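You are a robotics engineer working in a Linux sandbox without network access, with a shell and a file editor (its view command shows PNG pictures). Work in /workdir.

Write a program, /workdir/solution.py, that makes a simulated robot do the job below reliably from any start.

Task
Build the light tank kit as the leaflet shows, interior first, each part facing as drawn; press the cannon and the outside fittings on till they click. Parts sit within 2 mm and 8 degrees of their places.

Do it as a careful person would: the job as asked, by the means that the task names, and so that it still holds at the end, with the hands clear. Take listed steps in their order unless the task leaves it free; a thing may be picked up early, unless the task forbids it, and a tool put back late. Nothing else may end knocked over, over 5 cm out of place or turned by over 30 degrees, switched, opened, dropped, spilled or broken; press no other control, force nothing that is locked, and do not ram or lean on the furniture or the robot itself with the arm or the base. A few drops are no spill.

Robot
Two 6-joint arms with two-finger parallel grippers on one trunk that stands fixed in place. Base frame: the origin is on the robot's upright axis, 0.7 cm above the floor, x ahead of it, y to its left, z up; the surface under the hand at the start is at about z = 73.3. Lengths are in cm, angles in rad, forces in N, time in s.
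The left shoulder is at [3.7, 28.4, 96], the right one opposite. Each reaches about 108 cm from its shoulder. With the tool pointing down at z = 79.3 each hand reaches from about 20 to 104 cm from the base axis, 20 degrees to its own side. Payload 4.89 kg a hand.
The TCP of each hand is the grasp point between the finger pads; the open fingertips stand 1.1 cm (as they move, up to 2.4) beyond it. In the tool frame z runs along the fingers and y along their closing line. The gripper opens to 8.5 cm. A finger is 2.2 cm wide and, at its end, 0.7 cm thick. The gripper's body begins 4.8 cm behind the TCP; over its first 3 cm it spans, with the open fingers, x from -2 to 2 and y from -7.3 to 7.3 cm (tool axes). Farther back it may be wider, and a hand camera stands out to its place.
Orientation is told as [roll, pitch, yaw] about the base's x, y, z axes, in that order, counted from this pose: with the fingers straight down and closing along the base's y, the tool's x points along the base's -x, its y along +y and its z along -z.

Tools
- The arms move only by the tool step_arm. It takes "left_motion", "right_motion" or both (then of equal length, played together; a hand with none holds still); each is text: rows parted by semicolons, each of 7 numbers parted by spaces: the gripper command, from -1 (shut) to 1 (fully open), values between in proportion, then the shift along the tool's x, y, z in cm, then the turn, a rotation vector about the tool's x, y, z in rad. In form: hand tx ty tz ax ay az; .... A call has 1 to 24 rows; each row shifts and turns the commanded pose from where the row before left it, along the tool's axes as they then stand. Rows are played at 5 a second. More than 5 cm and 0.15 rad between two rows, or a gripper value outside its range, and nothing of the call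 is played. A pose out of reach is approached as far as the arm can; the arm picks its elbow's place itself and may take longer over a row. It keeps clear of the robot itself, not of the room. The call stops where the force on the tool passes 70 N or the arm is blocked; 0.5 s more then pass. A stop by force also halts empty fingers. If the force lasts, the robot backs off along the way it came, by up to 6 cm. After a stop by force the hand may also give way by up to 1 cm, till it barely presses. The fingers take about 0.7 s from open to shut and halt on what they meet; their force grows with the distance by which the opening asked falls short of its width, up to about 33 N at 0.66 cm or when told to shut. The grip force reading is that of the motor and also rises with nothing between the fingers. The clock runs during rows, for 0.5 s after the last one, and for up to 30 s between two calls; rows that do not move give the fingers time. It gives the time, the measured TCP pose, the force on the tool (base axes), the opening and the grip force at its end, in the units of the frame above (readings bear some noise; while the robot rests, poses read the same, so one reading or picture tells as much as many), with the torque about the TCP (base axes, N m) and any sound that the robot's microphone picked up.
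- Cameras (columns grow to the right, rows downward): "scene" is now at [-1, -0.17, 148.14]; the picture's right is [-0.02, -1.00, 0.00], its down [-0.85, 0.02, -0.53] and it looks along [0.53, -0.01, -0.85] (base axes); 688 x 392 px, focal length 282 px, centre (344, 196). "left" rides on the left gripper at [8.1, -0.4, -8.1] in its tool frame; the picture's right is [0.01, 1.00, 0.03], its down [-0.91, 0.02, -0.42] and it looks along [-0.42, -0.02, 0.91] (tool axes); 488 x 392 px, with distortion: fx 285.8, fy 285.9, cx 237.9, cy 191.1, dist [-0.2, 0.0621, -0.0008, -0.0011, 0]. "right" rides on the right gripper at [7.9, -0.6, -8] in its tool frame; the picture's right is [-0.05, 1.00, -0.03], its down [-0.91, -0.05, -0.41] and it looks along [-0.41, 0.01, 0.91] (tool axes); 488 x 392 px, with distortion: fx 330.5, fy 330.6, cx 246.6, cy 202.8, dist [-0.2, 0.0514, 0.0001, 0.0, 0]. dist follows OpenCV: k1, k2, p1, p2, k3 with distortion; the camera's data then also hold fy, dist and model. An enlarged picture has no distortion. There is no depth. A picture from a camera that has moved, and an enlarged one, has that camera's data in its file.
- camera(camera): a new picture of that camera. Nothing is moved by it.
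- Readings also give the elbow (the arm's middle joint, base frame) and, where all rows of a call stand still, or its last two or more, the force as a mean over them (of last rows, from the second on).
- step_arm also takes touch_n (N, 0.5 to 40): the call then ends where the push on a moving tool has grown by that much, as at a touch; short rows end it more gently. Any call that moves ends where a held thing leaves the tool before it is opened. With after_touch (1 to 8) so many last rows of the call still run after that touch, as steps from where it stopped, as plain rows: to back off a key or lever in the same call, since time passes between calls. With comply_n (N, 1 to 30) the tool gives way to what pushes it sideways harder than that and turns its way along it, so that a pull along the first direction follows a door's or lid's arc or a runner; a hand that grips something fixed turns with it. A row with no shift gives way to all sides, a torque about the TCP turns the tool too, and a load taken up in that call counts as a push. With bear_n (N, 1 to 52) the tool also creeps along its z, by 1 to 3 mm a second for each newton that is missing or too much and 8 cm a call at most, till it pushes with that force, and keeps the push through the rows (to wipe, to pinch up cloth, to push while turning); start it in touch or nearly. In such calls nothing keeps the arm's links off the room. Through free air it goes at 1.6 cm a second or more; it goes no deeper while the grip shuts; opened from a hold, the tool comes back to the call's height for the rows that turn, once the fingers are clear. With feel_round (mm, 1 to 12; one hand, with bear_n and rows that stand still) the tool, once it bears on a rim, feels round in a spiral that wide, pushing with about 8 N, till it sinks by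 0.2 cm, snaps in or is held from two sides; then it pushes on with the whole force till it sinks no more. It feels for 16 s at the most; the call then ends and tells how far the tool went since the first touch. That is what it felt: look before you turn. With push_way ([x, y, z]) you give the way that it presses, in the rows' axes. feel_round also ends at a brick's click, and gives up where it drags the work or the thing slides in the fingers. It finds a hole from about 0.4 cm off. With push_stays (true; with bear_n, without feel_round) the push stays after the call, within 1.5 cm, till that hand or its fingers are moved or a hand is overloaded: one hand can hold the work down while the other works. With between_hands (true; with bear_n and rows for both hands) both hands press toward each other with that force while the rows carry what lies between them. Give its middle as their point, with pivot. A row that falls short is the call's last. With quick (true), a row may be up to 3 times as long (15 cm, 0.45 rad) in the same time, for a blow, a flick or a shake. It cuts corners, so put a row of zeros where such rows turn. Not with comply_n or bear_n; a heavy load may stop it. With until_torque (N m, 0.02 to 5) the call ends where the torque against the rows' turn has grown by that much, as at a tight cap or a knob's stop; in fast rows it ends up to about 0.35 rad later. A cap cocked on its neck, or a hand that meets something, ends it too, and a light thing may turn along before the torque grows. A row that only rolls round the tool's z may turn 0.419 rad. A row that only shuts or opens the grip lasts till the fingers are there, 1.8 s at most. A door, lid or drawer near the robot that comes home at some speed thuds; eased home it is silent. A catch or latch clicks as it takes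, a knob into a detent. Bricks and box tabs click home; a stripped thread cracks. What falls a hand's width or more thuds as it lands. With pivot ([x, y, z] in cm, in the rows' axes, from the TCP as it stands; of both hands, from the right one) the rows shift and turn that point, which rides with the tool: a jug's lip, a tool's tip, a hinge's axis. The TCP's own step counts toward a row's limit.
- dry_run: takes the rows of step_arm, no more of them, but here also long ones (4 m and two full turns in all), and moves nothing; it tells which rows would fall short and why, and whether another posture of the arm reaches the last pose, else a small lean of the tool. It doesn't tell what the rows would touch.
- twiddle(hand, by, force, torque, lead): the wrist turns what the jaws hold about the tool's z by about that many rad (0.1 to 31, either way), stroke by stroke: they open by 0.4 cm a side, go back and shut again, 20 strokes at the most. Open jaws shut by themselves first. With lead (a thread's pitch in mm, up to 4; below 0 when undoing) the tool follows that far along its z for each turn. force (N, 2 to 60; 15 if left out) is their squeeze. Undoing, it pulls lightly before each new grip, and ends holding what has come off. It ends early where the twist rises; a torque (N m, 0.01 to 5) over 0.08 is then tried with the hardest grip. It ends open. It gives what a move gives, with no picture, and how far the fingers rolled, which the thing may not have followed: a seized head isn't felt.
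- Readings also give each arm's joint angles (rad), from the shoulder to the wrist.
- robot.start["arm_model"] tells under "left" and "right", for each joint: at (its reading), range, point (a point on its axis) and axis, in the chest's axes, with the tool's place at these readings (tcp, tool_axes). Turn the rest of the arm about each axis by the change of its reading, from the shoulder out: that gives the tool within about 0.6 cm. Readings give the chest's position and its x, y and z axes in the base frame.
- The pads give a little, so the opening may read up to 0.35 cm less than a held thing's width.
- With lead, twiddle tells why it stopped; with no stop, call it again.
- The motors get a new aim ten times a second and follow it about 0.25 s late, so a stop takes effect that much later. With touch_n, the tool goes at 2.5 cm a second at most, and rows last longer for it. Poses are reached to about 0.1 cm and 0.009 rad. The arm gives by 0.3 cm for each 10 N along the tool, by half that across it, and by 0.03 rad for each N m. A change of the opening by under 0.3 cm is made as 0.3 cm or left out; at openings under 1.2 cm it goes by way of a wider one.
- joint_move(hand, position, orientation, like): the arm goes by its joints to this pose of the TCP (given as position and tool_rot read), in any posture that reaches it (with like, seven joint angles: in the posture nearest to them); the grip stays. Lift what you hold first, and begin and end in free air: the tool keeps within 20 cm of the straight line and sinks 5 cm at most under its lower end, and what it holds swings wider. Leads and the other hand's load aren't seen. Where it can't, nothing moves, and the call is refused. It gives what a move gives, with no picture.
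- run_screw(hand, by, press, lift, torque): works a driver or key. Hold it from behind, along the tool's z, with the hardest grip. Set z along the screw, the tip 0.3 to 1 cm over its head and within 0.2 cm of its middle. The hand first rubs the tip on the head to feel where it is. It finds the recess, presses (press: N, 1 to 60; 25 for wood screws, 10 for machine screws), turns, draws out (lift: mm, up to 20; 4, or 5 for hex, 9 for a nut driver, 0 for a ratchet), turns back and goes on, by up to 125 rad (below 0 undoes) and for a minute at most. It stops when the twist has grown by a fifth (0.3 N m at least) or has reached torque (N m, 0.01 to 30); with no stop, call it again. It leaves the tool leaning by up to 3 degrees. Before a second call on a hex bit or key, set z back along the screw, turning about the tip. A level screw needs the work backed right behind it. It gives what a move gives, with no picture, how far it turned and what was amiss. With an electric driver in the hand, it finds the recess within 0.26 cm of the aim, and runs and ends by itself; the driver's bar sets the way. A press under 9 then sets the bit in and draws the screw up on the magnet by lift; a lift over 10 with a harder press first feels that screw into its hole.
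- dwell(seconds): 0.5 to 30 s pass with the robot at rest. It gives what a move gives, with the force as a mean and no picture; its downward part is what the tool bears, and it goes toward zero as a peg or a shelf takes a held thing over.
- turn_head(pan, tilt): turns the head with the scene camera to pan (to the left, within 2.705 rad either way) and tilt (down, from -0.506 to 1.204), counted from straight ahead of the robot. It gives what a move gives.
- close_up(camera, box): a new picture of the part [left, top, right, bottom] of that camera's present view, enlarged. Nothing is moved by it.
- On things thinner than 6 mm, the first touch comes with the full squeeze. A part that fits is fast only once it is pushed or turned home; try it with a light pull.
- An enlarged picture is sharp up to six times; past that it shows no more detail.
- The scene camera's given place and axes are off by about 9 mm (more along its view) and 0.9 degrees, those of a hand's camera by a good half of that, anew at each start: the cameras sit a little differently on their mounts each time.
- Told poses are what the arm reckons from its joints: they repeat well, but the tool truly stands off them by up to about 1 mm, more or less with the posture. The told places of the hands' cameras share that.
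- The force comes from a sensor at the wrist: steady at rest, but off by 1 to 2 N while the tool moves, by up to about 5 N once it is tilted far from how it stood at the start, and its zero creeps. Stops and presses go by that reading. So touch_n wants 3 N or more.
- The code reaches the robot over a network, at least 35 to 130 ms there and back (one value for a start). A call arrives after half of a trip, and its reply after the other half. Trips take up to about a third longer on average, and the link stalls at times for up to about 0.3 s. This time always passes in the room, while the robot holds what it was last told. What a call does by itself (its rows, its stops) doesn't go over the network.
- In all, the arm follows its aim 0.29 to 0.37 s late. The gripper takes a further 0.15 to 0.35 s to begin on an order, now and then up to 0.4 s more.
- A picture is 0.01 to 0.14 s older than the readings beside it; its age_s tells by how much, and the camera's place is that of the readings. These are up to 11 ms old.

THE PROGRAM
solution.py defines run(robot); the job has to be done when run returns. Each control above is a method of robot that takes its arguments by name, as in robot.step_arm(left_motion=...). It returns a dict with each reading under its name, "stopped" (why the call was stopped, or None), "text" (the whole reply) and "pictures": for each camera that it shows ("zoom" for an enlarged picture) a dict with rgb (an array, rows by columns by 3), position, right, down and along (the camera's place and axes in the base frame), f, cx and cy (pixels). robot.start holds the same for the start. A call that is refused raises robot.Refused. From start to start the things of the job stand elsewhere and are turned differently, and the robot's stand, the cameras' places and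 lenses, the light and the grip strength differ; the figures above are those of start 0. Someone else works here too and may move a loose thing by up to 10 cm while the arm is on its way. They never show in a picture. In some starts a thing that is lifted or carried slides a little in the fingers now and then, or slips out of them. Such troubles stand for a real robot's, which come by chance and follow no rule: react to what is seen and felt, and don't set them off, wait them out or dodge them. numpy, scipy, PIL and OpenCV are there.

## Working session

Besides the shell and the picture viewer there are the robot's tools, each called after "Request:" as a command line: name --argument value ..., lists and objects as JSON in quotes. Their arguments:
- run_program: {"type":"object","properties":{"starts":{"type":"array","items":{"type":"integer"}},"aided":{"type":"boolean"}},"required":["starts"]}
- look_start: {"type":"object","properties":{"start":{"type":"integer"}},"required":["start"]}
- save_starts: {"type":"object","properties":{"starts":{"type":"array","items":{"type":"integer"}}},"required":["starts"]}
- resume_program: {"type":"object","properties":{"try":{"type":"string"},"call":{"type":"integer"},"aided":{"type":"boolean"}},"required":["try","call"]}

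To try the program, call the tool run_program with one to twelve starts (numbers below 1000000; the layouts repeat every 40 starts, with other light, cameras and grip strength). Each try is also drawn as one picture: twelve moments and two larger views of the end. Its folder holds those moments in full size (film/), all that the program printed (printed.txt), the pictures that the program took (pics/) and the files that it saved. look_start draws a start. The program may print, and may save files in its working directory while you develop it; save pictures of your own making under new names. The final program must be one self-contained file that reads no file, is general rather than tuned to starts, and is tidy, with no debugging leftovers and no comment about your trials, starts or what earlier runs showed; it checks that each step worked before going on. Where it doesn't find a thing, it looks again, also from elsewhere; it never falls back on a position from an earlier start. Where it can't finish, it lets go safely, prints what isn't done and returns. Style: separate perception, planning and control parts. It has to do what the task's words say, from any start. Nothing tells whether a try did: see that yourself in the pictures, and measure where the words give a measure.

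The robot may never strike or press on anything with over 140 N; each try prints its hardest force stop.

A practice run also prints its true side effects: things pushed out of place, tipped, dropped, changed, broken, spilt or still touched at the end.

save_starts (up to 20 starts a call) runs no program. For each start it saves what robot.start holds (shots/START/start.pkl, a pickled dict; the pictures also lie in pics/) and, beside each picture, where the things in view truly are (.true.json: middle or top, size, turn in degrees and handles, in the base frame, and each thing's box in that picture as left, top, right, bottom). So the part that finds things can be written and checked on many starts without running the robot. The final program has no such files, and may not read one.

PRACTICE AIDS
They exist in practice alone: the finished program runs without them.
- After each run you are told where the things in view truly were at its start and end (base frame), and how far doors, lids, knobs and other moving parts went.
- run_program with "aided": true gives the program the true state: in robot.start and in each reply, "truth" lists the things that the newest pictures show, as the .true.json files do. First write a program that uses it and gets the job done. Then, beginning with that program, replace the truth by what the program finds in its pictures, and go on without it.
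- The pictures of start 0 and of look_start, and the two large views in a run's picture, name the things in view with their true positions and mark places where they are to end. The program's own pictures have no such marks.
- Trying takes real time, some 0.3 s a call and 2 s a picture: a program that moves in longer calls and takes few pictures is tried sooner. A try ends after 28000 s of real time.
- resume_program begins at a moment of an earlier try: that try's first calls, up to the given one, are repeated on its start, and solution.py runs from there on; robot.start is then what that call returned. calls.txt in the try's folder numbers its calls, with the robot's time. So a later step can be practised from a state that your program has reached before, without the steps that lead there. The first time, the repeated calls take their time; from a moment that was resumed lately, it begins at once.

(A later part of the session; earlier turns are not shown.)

```bash
cd /workdir/dev && cat src/a_geometry.py src/b_solids.py src/d_kit.py src/e_robot.py
```

```text
"""Builds the light tank kit with two arms.

Sections: geometry, shapes, perception, planning, control and the job itself.
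Lengths are in cm and angles in rad; a pose is a 4 x 4 matrix in the base frame.
"""
import heapq
import itertools
from collections import namedtuple
from contextlib import suppress
from dataclasses import dataclass, field
from functools import cached_property, lru_cache

import cv2
import numpy as np
from scipy.optimize import least_squares
from scipy.spatial import ConvexHull
from scipy.spatial.transform import Rotation

# ======================================================================================
# Geometry
# ======================================================================================

X, Y, Z = np.eye(3)


def unit(v):
    v = np.asarray(v, float)
    return v / np.maximum(np.linalg.norm(v, axis=-1, keepdims=True), 1e-12)


def turn(vector):
    """The rotation matrix of a rotation vector."""
    return cv2.Rodrigues(np.asarray(vector, float))[0]


def turn_vector(rotation):
    return Rotation.from_matrix(rotation[:3, :3]).as_rotvec()


def turn_between(a, b):
    """The rotation vector of the shortest turn that takes direction a to direction b."""
    axis = np.cross(a, b)
    angle = np.arctan2(np.linalg.norm(axis), np.dot(a, b))
    if angle > np.pi - 1e-6:
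        axis = np.cross(a, X if abs(a[0]) < 0.7 else Y)
    return unit(axis) * angle


def pose(rotation=None, place=(0, 0, 0)):
    result = np.eye(4)
    if rotation is not None:
        result[:3, :3] = rotation
    result[:3, 3] = place
    return result


def shift(vector):
    return pose(None, vector)


def inverse(frame):
    return pose(frame[:3, :3].T, -frame[:3, :3].T @ frame[:3, 3])


def apply(frame, points):
    return np.asarray(points) @ frame[:3, :3].T + frame[:3, 3]


def turned_about(point, vector):
    """The motion that turns by a rotation vector about a point."""
    rotation = turn(vector)
    return pose(rotation, point - rotation @ point)


def heading(direction):
    return np.arctan2(direction[1], direction[0])


def wrap(angle):
    return (angle + np.pi) % (2 * np.pi) - np.pi


def beads(a, b, spacing):
    """Evenly spread points from a to b, no farther apart than the spacing."""
    return np.linspace(a, b, int(np.linalg.norm(np.subtract(b, a)) / spacing) + 2)


def grid(xs, ys):
    """All pairs of two ranges, as a (len(xs), len(ys), 2) array."""
    return np.stack(np.meshgrid(xs, ys, indexing='ij'), -1)


class Solid:
    """A convex piece in one paint: the hull of some points. Smooth ones show only sharp creases."""

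    def __init__(self, paint, points, smooth=False):
        self.paint, self.smooth = paint, smooth
        self.points = np.asarray(points, float)

    def moved(self, frame):
        return Solid(self.paint, apply(frame, self.points), self.smooth)

    def at(self, x=0.0, y=0.0, z=0.0):
        return self.moved(shift([x, y, z]))

    def facets(self):
        """Face planes, and edges as (point, point, face, face)."""
        hull = ConvexHull(self.points)
        same = np.abs(hull.equations[:, None] - hull.equations[None]).max(2) < 1e-5
        firsts, face = np.unique(same.argmax(1), return_inverse=True)
        edges = [(corners[k - 1], corners[k - 2], face[i], face[j])
                 for i, corners in enumerate(hull.simplices)
                 for k, j in enumerate(hull.neighbors[i]) if face[i] < face[j]]
        return hull.equations[firsts], np.array(edges)


class Shape:
    """A rigid thing made of convex solids."""

    CREASE, SHARP_CREASE = np.cos(np.radians([25, 62]))

    def __init__(self, solids):
        self.solids, self.paints = solids, [solid.paint for solid in solids]
        self.planes, edges, normals, limits, count = [], [], [], [], 0
        for solid in solids:
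            planes, solid_edges = solid.facets()
            self.planes.append(planes)
            edges.append(solid_edges[:, :2] + count)
            normals.append(planes[solid_edges[:, 2:], :3])
            limits += [self.SHARP_CREASE if solid.smooth else self.CREASE] * len(solid_edges)
            count += len(solid.points)
        self.points = np.vstack([solid.points for solid in solids])
        self.edges = np.vstack(edges)
        self.edge_normals = np.vstack(normals)
        self.creased = (self.edge_normals[:, 0] * self.edge_normals[:, 1]).sum(1) < limits
        self.bounds = np.array([[solid.points.min(0), solid.points.max(0)] for solid in solids])
        self.low, self.high = self.points.min(0), self.points.max(0)
        self.middle = (self.low + self.high) / 2
        self.radius = np.linalg.norm(self.high - self.low) / 2

    def scaled(self, factor):
        return Shape([Solid(s.paint, s.points * factor, s.smooth) for s in self.solids])

    @cached_property
    def firm(self):
        """The shape without its thin trimmings."""
        return Shape([solid for solid in self.solids if np.ptp(solid.points, axis=0).min() > 0.545])

    @cached_property
    def skeleton(self):
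        """Points along its edges, a few millimetres apart."""
        points = np.vstack([beads(a, b, 0.3) for a, b in self.points[self.edges]])
        return points[np.unique(np.round(points / 0.4), axis=0, return_index=True)[1]]

    @cached_property
    def centre_of_mass(self):
        volumes = [ConvexHull(solid.points).volume for solid in self.solids]
        return np.average(self.bounds.mean(1), axis=0, weights=volumes)

    def cast(self, eye, rays):
        """For unit rays from the eye: distance to the first hit, its solid (or -1) and normal."""
        distance = np.full(len(rays), np.inf)
        solid = np.full(len(rays), -1)
        normal = np.zeros((len(rays), 3))
        middles = self.bounds.mean(1) - eye
        radii = np.linalg.norm(self.bounds[:, 1] - self.bounds[:, 0], axis=1) / 2
        near = (middles @ rays.T) ** 2 > ((middles ** 2).sum(1) - radii ** 2)[:, None]
        for index in np.flatnonzero(near.any(1)):
            planes, which = self.planes[index], np.flatnonzero(near[index])
            slope = planes[:, :3] @ rays[which].T + 1e-12
            along = -(planes[:, :3] @ eye + planes[:, 3])[:, None] / slope
            entries = np.where(slope < 0, along, -np.inf)
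            enter = entries.max(0)
            leave = np.where(slope > 0, along, np.inf).min(0)
            hit = (enter < leave) & (enter > 0) & (enter < distance[which])
            which = which[hit]
            distance[which], solid[which] = enter[hit], index
            normal[which] = planes[entries[:, hit].argmax(0), :3]
        return distance, solid, normal

    def distance(self, points, limit):
        """How far the points are from the shape at least, up to a limit; below 0 inside it."""
        result = np.full(len(points), float(limit))
        near = (points.max(0) > self.bounds[:, 0] - limit) & (points.min(0) < self.bounds[:, 1] + limit)
        for index in np.flatnonzero(near.all(1)):
            from_box = np.linalg.norm(points - np.clip(points, *self.bounds[index]), axis=1)
            planes, which = self.planes[index], from_box < limit
            outside = (points[which] @ planes[:, :3].T + planes[:, 3]).max(1)
            outside = np.where(outside > 0, np.maximum(outside, from_box[which]), outside)
            result[which] = np.minimum(result[which], outside)
        return result

    def outline(self, eye, spacing, aside, wanted=None):
        """Points on the edges that show from the eye, their directions and how plainly they show.

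        An edge shows if the surfaces a little aside of it differ in paint, slope or depth;
        crowded edges count for less.
        """
        start, end = self.points[self.edges[:, 0]], self.points[self.edges[:, 1]]
        facing = np.einsum('efk,ek->ef', self.edge_normals, eye - start) > 0
        shown = np.flatnonzero((facing[:, 0] != facing[:, 1]) | (self.creased & facing.all(1)))
        start, span = start[shown], (end - start)[shown]
        length = np.linalg.norm(np.cross(span, unit(start - eye)), axis=1)
        ends = np.cumsum(length)
        stops = np.arange(spacing / 2, ends[-1], spacing)
        edge = np.searchsorted(ends, stops)
        share = 1 - (ends[edge] - stops) / length[edge]
        points, tangents = start[edge] + share[:, None] * span[edge], unit(span[edge])
        if wanted:
            chosen = wanted(points)
            points, tangents = points[chosen], tangents[chosen]
        across = unit(np.cross(tangents, points - eye)) * aside
        rays = unit(np.vstack([points, points + across, points - across]) - eye)
        depth, solid, normal = (a.reshape(3, len(points), *a.shape[1:]) for a in self.cast(eye, rays))
        depth = np.minimum(depth, 1e4)
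        paint = np.array([self.paints.index(p) for p in self.paints] + [-1])[solid]
        plain = np.select([paint[1] != paint[2], (normal[1] * normal[2]).sum(1) < self.CREASE,
                           np.abs(depth[1] - depth[2]) > 0.3 + 8 * aside], [1.0, 0.6, 0.3], 0.0)
        keep = (plain > 0) & (depth[0] > np.linalg.norm(points - eye, axis=1) - 0.03)
        keep &= solid[1:].max(0) >= 0
        _, cell, crowd = np.unique(np.floor(points[keep]) @ [1, 100, 10000], return_inverse=True, return_counts=True)
        return points[keep], tangents[keep], plain[keep] / np.maximum(crowd[cell] * min(spacing, 1) / 2, 1)


@dataclass(eq=False)
class Body:
    """A shape at a pose."""
    shape: Shape
    pose: np.ndarray

    @cached_property
    def middle(self):
        return apply(self.pose, self.shape.middle)

    @cached_property
    def points(self):
        return apply(self.pose, self.shape.points)

    @cached_property
    def skeleton(self):
        return apply(self.pose, self.shape.skeleton)

    @property
    def bottom(self):
        return self.points[:, 2].min()

    @property
    def upright(self):
        return self.pose[2, 2] > 0.8

    def moved(self, motion):
        return Body(self.shape, motion @ self.pose)

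    def cast(self, eye, rays):
        return self.shape.cast(apply(inverse(self.pose), eye), rays @ self.pose[:3, :3])

    def hides(self, eye, points):
        """Which of the points it hides from the eye."""
        reach = np.linalg.norm(points - eye, axis=1)
        return self.cast(eye, unit(points - eye))[0] < reach - 0.05

    def distance(self, points, limit):
        return self.shape.distance(apply(inverse(self.pose), points), limit)

    def is_near(self, points, limit):
        """Whether each point lies within a limit of the body's bounding box."""
        local = (points - self.pose[:3, 3]) @ self.pose[:3, :3]
        return ((local > self.shape.low - limit) & (local < self.shape.high + limit)).all(-1)


def gap(points, obstacles, limit, radii=0.0):
    """The least distance, up to a limit, between balls at the points and the obstacles."""
    least, radii = limit, np.broadcast_to(radii, len(points))
    for body in obstacles:
        near = body.is_near(points, limit + radii[:, None])
        if near.any():
            least = min(least, (body.distance(points[near], limit + radii.max()) - radii[near]).min())
    return least


# ======================================================================================
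# Shapes: the kit at its nominal size (x forward, z up, a part's foot at z = 0)
# ======================================================================================

SIDES = (-1, 1)


def block(paint, x, y, z):
    """A box; each extent is a (low, high) pair or a half width."""
    spans = [(-e, e) if np.isscalar(e) else e for e in (x, y, z)]
    return Solid(paint, list(itertools.product(*spans)))


def cushion(paint, x, y, z, radius):
    """A box with rounded edges."""
    corners = block(paint, x, y, z).points
    outward = np.sign(corners - corners.mean(0))
    octant = unit([d for d in itertools.product(range(4), repeat=3) if sum(d) == 3])
    return Solid(paint, (corners[:, None] + radius * outward[:, None] * (octant - 1)).reshape(-1, 3), True)


def lathe(paint, profile, axis=Z, facets=24):
    """A body of revolution from (radius, place along the axis) pairs."""
    angles = np.arange(facets) * 2 * np.pi / facets
    points = [(r * np.cos(a), r * np.sin(a), h) for r, h in profile for a in angles]
    return Solid(paint, points, True).moved(pose(turn(turn_between(Z, axis))))


def rod(paint, radius, low, high, axis=Z, facets=24):
    return lathe(paint, [(radius, low), (radius, high)], axis, facets)


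def wedge(paint, section, y):
    """A section in x and z, drawn out along y."""
    return Solid(paint, [(a, b, c) for a, c in section for b in ((-y, y) if np.isscalar(y) else y)])


# How each paint looks from above, against the kit's green, as logarithms of red over green,
# blue over green and brightness.
PAINTS = {'green': (0, 0, 0), 'black': (0.05, 0.25, -0.55), 'blue': (-0.18, 0.52, 0.03),
          'brass': (0.3, -0.5, 0), 'glass': (0.05, 0.25, 0.5), 'grey': (0.04, 0.32, 0.27),
          'iron': (0.14, 0.26, -0.5), 'leather': (0.35, 0.16, -0.25), 'lining': (0.15, 0.23, 0.2),
          'primer': (0.51, 0.2, -0.3), 'red': (0.73, 0.19, -0.33), 'rust': (0.4, 0.08, -0.25),
          'steel': (0.07, 0.3, 0.1), 'tan': (0.2, -0.07, 0.35), 'track': (0.07, 0.15, -0.8),
          'orange': (0.49, -0.19, 0), 'paper': (0.05, 0.33, 0.9)}


@dataclass(frozen=True)
class Kind:
    """A kind of part. Its seats are places in the hull's frame, where it faces as the hull does."""
    name: str
    solids: callable
    seats: tuple
    symmetry: int = 1     # in how many turns about its upright axis it looks the same
    clicks: bool = False
    rivets: tuple = ()    # the first and last rivet's x, where only they show which way it faces


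# In the leaflet's order of steps.
KINDS = (Kind('gearbox', gearbox_solids, ((8.7, 0, 1.65),), symmetry=2),
         Kind('seat', seat_solids, ((5.5, 0, 1.65),)),
         Kind('shell bin', shell_bin_solids, ((1.5, 0, 1.65),), symmetry=2),
         Kind('engine', engine_solids, ((-3.7, 0, 1.65),), symmetry=2),
         Kind('radiator', radiator_solids, ((-7.3, 0, 1.65),), symmetry=2),
         Kind('fuel cell', fuel_cell_solids, ((-9.3, 0, 1.65),), symmetry=2),
         Kind('nose deck', nose_deck_solids, ((8.3, 0, 4.4),)),
         Kind('turret deck', turret_deck_solids, ((2.4, 0, 4.4),), rivets=(-2.1, 1.7)),
         Kind('exhaust deck', exhaust_deck_solids, ((-8.55, 0, 4.4),)),
         Kind('grille deck', grille_deck_solids, ((-3.2, 0, 4.4),), rivets=(-1.8, 1.4)),
         Kind('turret', turret_solids, ((2.5, 0, 6.2),)),
         Kind('cannon', cannon_solids, ((6.5, 0, 6.8),), clicks=True),
         Kind('searchlight', searchlight_solids, ((3.65, -1.7, 8.9),), clicks=True),
         Kind('cupola', cupola_solids, ((1.3, 0.9, 8.9),), symmetry=8, clicks=True),
         Kind('hatch', hatch_solids, ((8.8, 2.9, 6.2),), symmetry=12, clicks=True),
         Kind('crate', crate_solids, ((2.4, 5.8, 4.4), (2.4, -5.8, 4.4)), symmetry=2, clicks=True),
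         Kind('drum', drum_solids, ((-8.0, 5.8, 4.4), (-8.0, -5.8, 4.4)), symmetry=2, clicks=True))


@dataclass(eq=False)
class Part:
    kind: Kind
    shape: Shape
    size: float           # over its nominal size
    seat: np.ndarray      # its pose in the hull's frame once it is built in
    body: Body = None     # where it lies loose, if that is known
    built_in: bool = False
    clicked: bool = False
    moves: int = 0        # how often it has been set down somewhere else
    lost_at: np.ndarray = None                     # where it left the fingers, till it is seen again
    looks: list = field(default_factory=list)      # from where it has been looked at
    mirages: list = field(default_factory=list)    # where it seemed to be, but wasn't


def kit_parts(size):
    shapes = {kind: Shape(kind.solids()).scaled(size) for kind in KINDS}
    return [Part(kind, shapes[kind], size, shift(np.multiply(seat, size))) for kind in KINDS for seat in kind.seats]


BOARD_THICKNESS = 0.85


@dataclass(eq=False)
class World:
    """What is known of the work place. The table's x points away from the robot."""
    table: Body
    board: Body
    leaflet: Body
    tank: Body            # the hull with all that is built in so far
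    parts: list = field(default_factory=list)
    misgrips: list = field(default_factory=list)    # tool poses at which a grasp has failed

    @property
    def level(self):
        """The height of the board's top."""
        return self.board.pose[2, 3]

    def loose(self, without=None):
        return [part.body for part in self.parts if part.body and part is not without]

    def things(self, without=None):
        return [self.tank, self.leaflet, *self.loose(without)]

    def obstacles(self, without=None):
        return [self.table, self.board, surroundings(self.table), TRUNK, *self.things(without)]

    def ground(self, points):
        """The height of the board or the table under each of the points."""
        flat = np.column_stack([points[:, :2], np.full(len(points), self.level - 0.1)])
        return np.where(self.board.distance(flat, 0.1) < 0, self.level, self.table.pose[2, 3])

    def seated(self, part):
        return Body(part.shape, self.tank.pose @ part.seat)

    def seatings(self, part):
        """A part at its seat, in each of the turns in which it looks the same."""
        spins = np.arange(part.kind.symmetry) * 2 * np.pi / part.kind.symmetry
        return [Body(part.shape, self.tank.pose @ part.seat @ pose(turn(Z * spin))) for spin in spins]

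    def build_in(self, part):
        solids = self.tank.shape.solids + [solid.moved(part.seat) for solid in part.shape.solids
                                           if solid.points[:, 2].max() > 0.01]
        self.tank = Body(Shape(solids), self.tank.pose)
        part.body, part.built_in = None, True


@lru_cache
def surroundings(table):
    """What stands round the table: walls behind and to the right, a side table and a strip lamp."""
    (front, right, _), (back, left, _) = table.shape.low, table.shape.high
    return Body(Shape([block('grey', (back, back + 50), 200, (-80, 150)),
                       block('grey', 200, (right - 50, right), (-80, 150)),
                       block('grey', (front + 10, back), (left + 1, left + 80), (-80, 20)),
                       block('grey', (front + 15, back), (right, left), (72, 150))]), table.pose)


def resting_turns(shape, symmetry):
    """The rotations in which a shape is likely to lie, upright first."""
    faces = ConvexHull(shape.points - shape.centre_of_mass).equations
    downs = (Y, Z) if symmetry > 2 else (Y, X, Z) if symmetry == 2 else (Y, -Y, X, -X, Z)
    result = [np.eye(3)]
    for down in downs:
        near = faces[faces[:, :3] @ down > 0.9]
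        if len(near) and -near[:, 3].max() < 1.35 * shape.centre_of_mass[2] + 0.3:
            result.append(turn(turn_between(near[near[:, 3].argmax(), :3], -Z)))
    return result


def any_turns(symmetry, count=70):
    """Rotations that bring directions from all round a shape upright."""
    heights, angles = np.linspace(1, -1, count), np.arange(count) * np.pi * (3 - np.sqrt(5)) % (2 * np.pi)
    return [turn(turn_between(turn(Z * angle) @ [np.sqrt(1 - height ** 2), 0, height], Z))
            for height, angle in zip(heights, angles) if angle < 2 * np.pi / min(symmetry, 4) or height == -1]


# ======================================================================================
# Shapes: the robot
# ======================================================================================

OUTWARD = {'left': 1, 'right': -1}
DOWN = np.diag([-1.0, 1.0, -1.0])    # the tool's axes when its fingers point straight down
WIDEST = 8.5
UPPER_ARM, FOREARM, WRIST_OFFSET, WRIST_LINK, TOOL_LENGTH = 42.5, 39.2, 13.4, 10.0, 24.2
CAMERA_PLACE, CAMERA_END, CAMERA_RADIUS = np.array([8.0, -0.5, -8.0]), np.array([8.5, 0, -9.3]), 2.4
TRUNK = Body(Shape([block('black', (-20, 16), 53, (0, 81))]), np.eye(4))

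Posture = namedtuple('Posture', 'azimuth stretch roll limbs')


def posture(side, tool, strict=True):
    """How the arm stands for a tool pose; if it can't, None or else the nearest that it can.

    Stretch is the cosine of the elbow's angle; limbs are (end, end, radius), the upper arm first.
    """
    base = np.array([6.0, 42.0 * OUTWARD[side], 96.0])
    along = tool[:3, 2]
    wrist = tool[:3, 3] - TOOL_LENGTH * along
    distance = max(np.linalg.norm((wrist - base)[:2]), WRIST_OFFSET)
    azimuth = heading(wrist - base) + OUTWARD[side] * np.arcsin(WRIST_OFFSET / distance)
    ahead, left = turn(Z * azimuth).T[:2]
    inward, link = -OUTWARD[side] * left, unit(np.cross(along, left))
    hinge = wrist - WRIST_LINK * link
    forward, upward = (hinge - base) @ ahead, hinge[2] - base[2]
    stretch = (forward ** 2 + upward ** 2 - UPPER_ARM ** 2 - FOREARM ** 2) / (2 * UPPER_ARM * FOREARM)
    roll = np.arctan2(np.cross(link, tool[:3, 0]) @ along, -link @ tool[:3, 0])
    if strict and not (distance > WRIST_OFFSET + 2 and -0.9 < stretch < 0.98 and abs(roll) < 2.98):
        return None
    stretch = np.clip(stretch, -1, 1)
    rise = np.arctan2(upward, forward) + np.arctan2(np.sqrt(1 - stretch ** 2), UPPER_ARM / FOREARM + stretch)
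    elbow = base + UPPER_ARM * (np.cos(rise) * ahead + np.sin(rise) * Z)
    limbs = [(base + 13.8 * inward, elbow + 13.8 * inward, 5.5),
             (elbow + 2 * inward, elbow + 14 * inward, 5.5),
             (elbow + 0.7 * inward, hinge - 12.7 * inward, 4.0),
             (hinge - 14.7 * inward, hinge, 4.0),
             (hinge - link, wrist + link, 4.0),
             (wrist - 2 * along, wrist + 12.5 * along, 4.3),
             (*apply(tool, [(3, 0, -13), CAMERA_END]), CAMERA_RADIUS)]
    return Posture(azimuth, stretch, roll, limbs)


def fingertip(opening):
    """How far the fingertips stand beyond the TCP."""
    return np.sqrt(5.75 ** 2 - (opening / 2 - 0.55) ** 2) - 3.3


def finger_pieces(opening):
    """A finger's pad and links, each as a half width and an outline in the tool's y and z."""
    y, z = opening / 2, fingertip(opening)
    crank = (5.6 + 0.14 * opening, -6.6 - 0.28 * opening)
    return [(1.1, [(y, z), (y + 0.72, z), (y + 0.72, z - 3.75), (y, z - 3.75)]),
            (0.75, [(y + 0.7, z - 0.5), (y + 1.35, z - 0.9), (y + 3.05, z - 4.9), (y + 0.1, z - 4.9)]),
            (1.95, [(y + 0.1, z - 4.3), (y + 0.75, z - 3.75), (y + 1.4, z - 4.3), (2.0, -7.9), (0.6, -7.9)]),
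            (1.4, [(y + 1.5, z - 4.6), (y + 3.05, z - 4.9), crank, (3.0, -8.9)])]


@lru_cache
def gripper_shape(opening):
    return Shape([Solid('black', [(x, side * y, z) for y, z in outline for x in (-half, half)])
                  for half, outline in finger_pieces(opening) for side in SIDES])


@lru_cache
def gripper_points(*openings):
    """Points all over the fingers at each of the openings, and on the palm."""
    points = [(x, y, -6.0) for x in (-2, 0, 2) for y in (-2, 0, 2)]
    for half, outline in itertools.chain(*map(finger_pieces, openings)):
        fine = half < 1.2
        for a, b in zip(outline, outline[1:] + outline[:1]):
            points += [(x, side * y, z) for y, z in beads(a, b, 0.5 if fine else 1.5)[1:]
                       for x in beads(-half, half, 0.8 if fine else 2) for side in SIDES]
    return np.array(points)


def arm_bodies(side, tool, opening):
    """The arm and its gripper, as things that hide or hinder."""
    stance = posture(side, tool)
    limbs = [rod('grey', radius + 0.5, -radius, np.linalg.norm(b - a) + radius, unit(b - a), 8).at(*a)
             for a, b, radius in (stance.limbs if stance else [])]
    return [Body(gripper_shape(round(opening, 1)), tool)] + ([Body(Shape(limbs), np.eye(4))] if limbs else [])
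```

```bash
cd /workdir/dev && cat src/i_motion.py src/j_grasping.py
```

```text
# ======================================================================================
# Planning: clearances, routes and viewpoints
# ======================================================================================

STEEPEST = 1.13    # how far the tool may lean
CRUISING = 92.0    # a height of the TCP that clears the finished tank
HIGHEST = 110.0    # a height of the TCP at which the wrist stays under the lamp


def tilt(tool):
    return np.arccos(np.clip(-tool[2, 2], -1, 1))


def finger_gap(tool, width, opening, obstacles, limit=0.35):
    """How clear of the obstacles the fingers keep while they move between two openings."""
    fingers = Body(gripper_shape(round(opening, 2)), tool)
    near = [body for body in obstacles if body.is_near(fingers.middle, fingers.shape.radius)]
    corners = np.vstack([body.points for body in near] + [np.zeros((0, 3))])
    return min(gap(apply(tool, gripper_points(round(width, 2), round(opening, 2))), near, limit),
               gap(corners, [fingers], limit))


def limb_balls(stance):
    chains = [(beads(a, b, 2.0), radius) for a, b, radius in stance.limbs]
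    return np.vstack([chain for chain, _ in chains]), np.concatenate([[r] * len(chain) for chain, r in chains])


def arm_gap(stance, obstacles, limit):
    centres, radii = limb_balls(stance)
    return gap(centres, obstacles, limit, radii)


def strain(side, tool, obstacles):
    """How awkward it is for an arm to work at a tool pose; infinite where it can't."""
    if tilt(tool) > STEEPEST:
        return np.inf
    stance, lifted = posture(side, tool), posture(side, shift(Z * max(CRUISING - tool[2, 3], 0)) @ tool)
    if not stance or not lifted or abs(stance.roll) > 2.85:
        return np.inf
    room = min(arm_gap(stance, obstacles, 3.0), arm_gap(lifted, obstacles, 3.0))
    if room < 1.0:
        return np.inf
    return (2 * tilt(tool) ** 2 + 0.05 * abs(stance.roll) + 0.2 * (1 + stance.stretch)
            + 5 * max(stance.stretch - 0.85, -0.8 - stance.stretch, 0) + 0.3 * (3.0 - room))


def glide(side, start, goal, stride, swing=0.13):
    """Poses on the straight way to a goal, the hand rolling round the way that the wrist can."""
    def split(tool):
        lean = turn_between(-Z, tool[:3, 2])
        yaw, stance = heading((turn(-lean) @ tool[:3, :3] @ DOWN)[:, 0]), posture(side, tool, strict=False)
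        wound = stance.azimuth + stance.roll
        return np.r_[tool[:3, 3], lean, wound + wrap(yaw - wound)]

    first, last = split(start), split(goal)
    way = last - first
    count = max(np.linalg.norm(way[:3]) / stride, (np.linalg.norm(way[3:6]) + abs(way[6])) / swing)
    return [pose(turn(step[3:6]) @ turn(Z * step[6]) @ DOWN, step[:3])
            for step in np.linspace(first, last, int(count) + 2)[1:]]


def glide_through(side, poses, stride=4.0):
    return [tool for start, goal in zip(poses, poses[1:]) for tool in glide(side, start, goal, stride)]


def approach(tool, height):
    """The pose some way above a grasp, from which the fingers come down beside the part."""
    return shift(height * unit(Z - tool[2, 1] * tool[:3, 1])) @ tool


def hover_offset(shape, seat, tank_shape):
    """Where a part waits over its seat, clear of its neighbours, as a shift in the hull's frame."""
    offsets = [X * ahead + Z * height for height in (1.1, 2.2) for ahead in (0, 0.3, -0.3)]
    return max(offsets, key=lambda offset: tank_shape.distance(apply(seat, shape.skeleton) + offset, 0.25).min())


def route(side, start, goal, outline, world, other_arm):
    """Tool poses up over the kit, across and down to a goal, or None.

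    The outline holds points of the fingers and their load, in the tool's frame.
    """
    canopy = max(body.points[:, 2].max() for body in (world.tank, *world.loose())) + 1.5
    obstacles = [world.leaflet, surroundings(world.table), TRUNK, *other_arm]

    def raised(tool):
        camera = apply(tool, CAMERA_END)[2] - CAMERA_RADIUS
        return shift(Z * max(canopy - min(apply(tool, outline)[:, 2].min(), camera), 0)) @ tool

    def room(tool):
        stance = posture(side, tool)
        return min(arm_gap(stance, obstacles, 2.5), gap(apply(tool, outline), obstacles, 2.5)) if stance else -np.inf

    first, last = raised(start), raised(goal)
    hubs = [last[:3, 3], first[:3, 3]] + [(x, OUTWARD[side] * y, z) for z in (95, 106)
                                          for y in (15, 0, 30) for x in (38, 50, 30, 62)]
    detours = [[]] + [[pose(first[:3, :3], hub), pose(last[:3, :3], hub)] for hub in hubs] \
        + [[pose(DOWN, hub)] for hub in hubs]
    for wanted in (max(min(room(first), room(last)) - 0.3, 0.5), 0.5):
        for detour in detours:
            across = [raised(tool) for tool in glide_through(side, [first, *detour, last])]
            if all(room(tool) >= wanted for tool in across[:-1]):
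                return glide_through(side, [start, first, *across, goal])
    return None


def tool_turns(leans):
    """Tool rotations all round the compass, with the fingers leaning toward the camera's side."""
    return [turn(Z * yaw) @ DOWN @ turn(Y * lean) for lean in leans for yaw in np.arange(12) * np.pi / 6]


def aimed(rotation, target, aside, distance):
    """The tool pose from which its camera sees the target clear of the fingers."""
    return pose(rotation, target - rotation @ (CAMERA_PLACE + distance * unit([-0.3, aside, 1])))


def viewing_strain(side, tool, target, world, hindrances):
    """The strain of a pose for a look at a body, raised by what it can't see of it."""
    things = [thing for thing in world.things() if thing is not target]
    cost = strain(side, tool, [*world.obstacles(), *hindrances[side]])
    if cost == np.inf or tool[2, 3] > HIGHEST or finger_gap(tool, WIDEST, WIDEST, world.obstacles(), 1.5) < 1.5:
        return np.inf
    points = target.skeleton[::max(len(target.skeleton) // 30, 1)]
    return cost + 6 * np.any([thing.hides(apply(tool, CAMERA_PLACE), points) for thing in things], axis=0).mean()


def stereo_viewpoints(target, world, hindrances, tools, looks, distance=24.0):
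    """An arm and two poses for looks at a body from two sides, unlike some earlier looks; or None."""
    options = []
    for side, rotation in itertools.product(OUTWARD, tool_turns((0, -0.35, 0.4, -0.65, 0.8))):
        pair = [aimed(rotation, target.middle, aside, distance) for aside in (-0.33, 0.33)]
        pair.sort(key=lambda tool: np.linalg.norm(tool[:3, 3] - tools[side][:3, 3]))
        cost = max(viewing_strain(side, tool, target, world, hindrances) for tool in pair)
        if cost < np.inf:
            eye = np.mean([apply(tool, CAMERA_PLACE) for tool in pair], axis=0)
            options.append((cost + sum(3 * np.exp(-np.square((eye - look) / 12).sum()) for look in looks), side, pair))
    for _, side, pair in sorted(options, key=lambda option: option[0]):
        if all(route(side, start, goal, gripper_points(WIDEST), world, hindrances[side])
               for start, goal in zip([tools[side], *pair], pair)):
            return side, pair
    return None


def calibration_viewpoints(side, world, hindrances):
    """Poses for looks at the hull from near and far, which differ in their turn as much as they can."""
    chosen = []
    for aside, distance in ((-0.25, 24), (0.3, 37), (0.25, 24), (-0.3, 37), (0, 22), (0.3, 29), (-0.3, 29)):
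        tools = [aimed(rotation, world.tank.middle, aside, distance) for rotation in tool_turns((0, -0.35, 0.5))]
        tools.sort(key=lambda tool: -min((np.linalg.norm((tool - other)[:3, :3] * [1, 1, 3]) for other in chosen),
                                         default=0))
        chosen += itertools.islice((tool for tool in tools
                                    if viewing_strain(side, tool, world.tank, world, hindrances) < 2.2
                                    and gap(apply(tool, gripper_points(WIDEST)), [world.leaflet], 4) >= 4), 1)
    return sorted(chosen, key=lambda tool: posture(side, tool).roll)


def work_area(world, spacing):
    """Points all over that part of the table on which the kit is laid out."""
    low, high = world.table.shape.low[:2], np.minimum(world.table.shape.high, world.board.shape.high + 18)[:2]
    spots = grid(*(np.arange(a + spacing / 2, b, spacing) for a, b in zip(low, high)))
    return apply(world.board.pose, spots.reshape(-1, 2) @ [X, Y])


def search_spots(world):
    """Where the hands look for a part that the head doesn't see, from the tank outward."""
    spots = [spot for spot in work_area(world, 15.0) if not world.leaflet.is_near(spot + 5 * Z, -3)]
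    return sorted(spots, key=lambda spot: np.linalg.norm(spot - world.tank.middle))


def resting_pose(side, world, away_from):
    """Where an arm waits while the other one works at a place and at the tank."""
    places = ((30, 40), (28, 33), (28, 26), (60, 46), (60, 36), (32, 20))
    return max((pose(DOWN, (x, OUTWARD[side] * y, HIGHEST - 2)) for x, y in places), key=lambda tool: min(
        arm_gap(posture(side, tool), world.obstacles(), 4), np.linalg.norm((tool[:3, 3] - away_from)[:2]) / 4))


def unhiding_pose(side, world, eye):
    """Where an arm hides the least of the work place from the head."""
    points = work_area(world, 5.0)

    def cost(tool):
        hidden = np.any([body.hides(eye, points) for body in arm_bodies(side, tool, WIDEST)], axis=0)
        return hidden.sum() + strain(side, tool, world.obstacles())

    return min((pose(DOWN, (x, OUTWARD[side] * y, HIGHEST)) for x in range(35, 75, 5) for y in (18, 26, 34)), key=cost)


# ======================================================================================
# Planning: grasps and carries
# ======================================================================================

@dataclass(eq=False)
class Grasp:
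    hold: np.ndarray    # the tool's pose in the part's frame
    width: float
    cost: float = 0.0


Carry = namedtuple('Carry', 'cost part side grasp opening goal fall seats')
RELEASE = 0.4    # how much the fingers open to let go


@lru_cache
def grasp_families(shape, symmetry):
    """Grasps across the shape's outer faces, in lists of one tool rotation each, the best first."""
    spins = [turn(Z * angle) for angle in np.linspace(0, 2 * np.pi, max(symmetry, 4), endpoint=False)]
    spins += [turn(X * side * np.pi / 2) for side in SIDES]
    families = [grasps_on(shape.firm, spin @ DOWN @ turn(Y * pitch * np.pi / 12))
                for spin in spins for pitch in range(24)]
    return [family for family in families if family]


def grasps_on(shape, rotation):
    """Grasps of one tool rotation, rated by the patches of the shape that the two pads touch."""
    local = shape.points @ rotation
    low, high = local.min(0), local.max(0)
    width = high[1] - low[1]
    spots = grid(np.arange(low[0] + 0.03, high[0], 0.1), np.arange(low[2] + 0.01, high[2], 0.05)).reshape(-1, 2) @ [X, Z]
    faces = [spots + Y * y for y in (low[1] + 0.06, high[1] - 0.06)] if width < WIDEST - 1.2 else []
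    faces = [face[shape.distance(face @ rotation.T, 0.01) < 0] for face in faces]
    if not faces or not all(map(len, faces)):
        return []
    grasps = []
    for aside in (0, -0.3, 0.3, -0.6, 0.6, -0.9, 0.9, -1.3, 1.3, -2.0, 2.0, -3.0, 3.0):
        x = min(faces, key=len)[:, 0].mean() + aside
        strips = [face[np.abs(face[:, 0] - x) < 1.1] for face in faces]
        if not all(len(strip) and np.ptp(strip[:, 0]) > 0.25 for strip in strips):
            continue
        for bite in (0.39, 0.55, 0.7, 0.85, 1.05, 1.3, 1.6, 2.0):
            tip = max(strip[:, 2].min() for strip in strips) + bite
            patches = [strip[strip[:, 2] < tip] for strip in strips]
            one, other = (patch.mean(0) for patch in patches)
            if tip < high[2] and np.linalg.norm((one - other)[::2]) < 0.2 * width:
                area, lever = min(map(len, patches)) * 0.1 * 0.05, np.linalg.norm((rotation @ (one + other) / 2)[:2])
                hold = pose(rotation, rotation @ [x, (low[1] + high[1]) / 2, tip - fingertip(width)])
                grasps.append(Grasp(hold, width, 0.5 / area + 0.25 / bite + 0.6 * lever + 0.3 * abs(aside)))
    return sorted(grasps, key=lambda grasp: grasp.cost)


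class CarryPlanner:
    """Finds ways to take one part from where it lies to its seat, or to a better place.

    A side and a grasp are given for a part that is held already. A start of None leaves the
    taking out of the plan.
    """

    def __init__(self, part, world, hindrances, side=None, grasp=None):
        self.part, self.world, self.sides = part, world, [side] if side else list(OUTWARD)
        self.things = [world.table, world.board, *world.things(without=part)]
        self.obstacles = {side: [*world.obstacles(without=part), *hindrances[side]] for side in OUTWARD}
        self.families = [[grasp]] if grasp else grasp_families(part.shape, part.kind.symmetry)
        self.seats = world.seatings(part)
        self.strain, self.taking = lru_cache(None)(self._strain), lru_cache(None)(self._taking)

    def _strain(self, side, body, grasp):
        return strain(side, body.pose @ grasp.hold, self.obstacles[side]) if body else 0.0

    def _taking(self, start, grasp):
        """The cost of getting the fingers round the part, and the opening for that."""
        if not start:
            return 0.0, None
        tool = start.pose @ grasp.hold
        doubt = sum(1.5 * (tool[:3, 1] @ failed[:3, 1]) ** 8 * np.exp(-np.square(tool - failed)[:3, 3].sum())
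                    for failed in self.world.misgrips)
        for spare, cost in ((1.1, 0.0), (0.6, 0.8)) if tip_height(start, grasp) > 0.1 else ():
            room = finger_gap(tool, grasp.width, grasp.width + spare, self.things)
            if room > 0.14:
                return doubt + cost + 3 * (0.35 - room), grasp.width + spare
        return np.inf, None

    def _leaving(self, goal, grasp, pressed):
        """The cost of letting go, and how far the part then has to fall."""
        for fall in (0.0,) if pressed else (0.0, 0.22, 0.45, 0.56):
            if tip_height(goal, grasp) + fall > 0:
                tool = shift(Z * fall) @ goal.pose @ grasp.hold
                room = finger_gap(tool, grasp.width, grasp.width + RELEASE, self.things)
                if room > (0.12 if pressed else 0.03):
                    return 4 * fall + 2 * (0.35 - room), fall
        return np.inf, None

    def _options(self, start, goals, seats):
        """Ways to carry as (cost without the grasp's, side, grasps, goal), the most promising first."""
        queue = []
        for family, side, goal in itertools.product(self.families, self.sides, goals):
            tilts = [tilt(body.pose @ family[0].hold) for body in (goal, start) if body]
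            if max(tilts) < STEEPEST and not (seats and tilts[0] > 0.55):
                skew = 6 * seats * tilts[0]
                queue.append((family[0].cost + skew + 2 * np.dot(tilts, tilts), len(queue), skew, side, family, goal))
        heapq.heapify(queue)
        while queue:
            bound, number, skew, side, family, goal = heapq.heappop(queue)
            if skew is None:
                yield bound - family[0].cost, side, family, goal
            else:
                strains = self.strain(side, start, family[0])
                strains += self.strain(side, goal, family[0]) if strains < np.inf else 0
                heapq.heappush(queue, (family[0].cost + skew + strains, number, None, side, family, goal))

    def _best(self, start, goals, seats, limit=np.inf):
        """The best carry from a start to one of the goals, if it costs less than the limit."""
        carry = None
        for strains, side, family, goal in self._options(start, goals, seats):
            limit -= 0.04 * bool(carry)
            if strains + family[0].cost >= limit:
                break
            for grasp in itertools.takewhile(lambda grasp: strains + grasp.cost < limit, family):
                taking, opening = self.taking(start, grasp)
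                if strains + grasp.cost + taking < limit:
                    leaving, fall = self._leaving(goal, grasp, seats and self.part.kind.clicks)
                    if strains + grasp.cost + taking + leaving < limit:
                        limit = strains + grasp.cost + taking + leaving
                        carry = Carry(limit, self.part, side, grasp, opening, goal, fall, seats)
        return carry

    @cached_property
    def ideal(self):
        return self._best(None, self.seats, True)

    def to_seat(self, start, allowance=2.5):
        """A carry to the seat that costs at most an allowance more than the ideal one."""
        return self.ideal and self._best(start, self.seats, True, self.ideal.cost + allowance)

    def to_any_place(self):
        places = free_places(self.world, self.part, self.world.tank.middle)
        return self._best(None, [goal for rest in resting_turns(self.part.shape, 1) for place in places[:4]
                                 for goal in laid_at(self.part.shape, rest, place)], False)

    def to_better_place(self, away_from=None):
        """A carry that stands the part where it can be taken to its seat, or a step toward that."""
        body = self.part.body
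        places = free_places(self.world, self.part, body.middle, away_from)
        rests = sorted(resting_turns(body.shape, 1), key=lambda rest: -2 * rest[2, 2] - rest[2] @ body.pose[2, :3])
        upright = [goal for place in places[:3] for goal in laid_at(body.shape, rests[0], place)]

        def to_upright(start):
            return self._best(start, upright, False)

        for rest, onward in [(rests[0], self.to_seat)] + [(rest, to_upright) for rest in rests]:
            for place in places:
                goals = laid_at(body.shape, rest, place)
                while carry := self._best(body, goals, False):
                    if onward(carry.goal):
                        return carry
                    goals.remove(carry.goal)
        return None


def tip_height(body, grasp):
    """How far the fingertips stay over the lowest point of the body that they hold."""
    tips = [(side * 1.1, 0, fingertip(grasp.width)) for side in SIDES]
    return apply(body.pose @ grasp.hold, tips)[:, 2].min() - body.bottom


def laid_at(shape, rest, place):
    """The shape, resting in a given way, at a place and in each of eight headings."""
    foot = np.r_[(rest @ shape.middle)[:2], (shape.points @ rest[2]).min()]
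    return [Body(shape, pose(turn(Z * k * np.pi / 4), place) @ pose(rest, -foot)) for k in range(8)]


def free_places(world, part, near, away_from=None, count=8):
    """Roomy places on the board or the table for a part, the handiest first."""
    table, radius = world.table, part.shape.radius
    spots = grid(*(np.arange(low, high, 1.5) for low, high in zip(table.shape.low[:2], table.shape.high[:2])))
    spots = apply(table.pose, spots.reshape(-1, 2) @ [X, Y])
    rim = np.array([radius + 0.5, radius + 0.5, 0])
    spots = spots[table.is_near(spots, 5 * Z - rim - 3)
                  & (world.board.is_near(spots, 5 * Z - rim) | ~world.board.is_near(spots, rim + 3))]
    if away_from is not None:
        spots = spots[np.linalg.norm(spots - away_from, axis=1) > radius + 13]
    spots[:, 2] = world.ground(spots)
    room = np.min([thing.distance(spots + Z, radius + 5) for thing in world.things(without=part)], axis=0) - radius
    handy = (world.tank.middle + [50, 0, world.level]) / 2
    cost = -room + 0.08 * np.linalg.norm(spots - handy, axis=1) + 0.02 * np.linalg.norm(spots - near, axis=1)
    places = []
    for index in np.argsort(cost):
        if len(places) < count and room[index] > 1 and all(np.linalg.norm(spots[index] - p) > 7 for p in places):
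            places.append(spots[index])
    return places


def next_carry(part, world, hindrances):
    """What to carry next so as to get a part built in: the part itself, or one in its way."""
    planner = CarryPlanner(part, world, hindrances)
    carry = planner.to_seat(part.body, 2.5 + part.moves) or planner.to_better_place()
    distances = {other: gap(part.body.points, [other.body], 10) for other in world.parts
                 if other.body and other is not part}
    for other in sorted(distances, key=distances.get):
        if not carry and distances[other] < 10:
            carry = CarryPlanner(other, world, hindrances).to_better_place(away_from=part.body.middle)
    return carry
```

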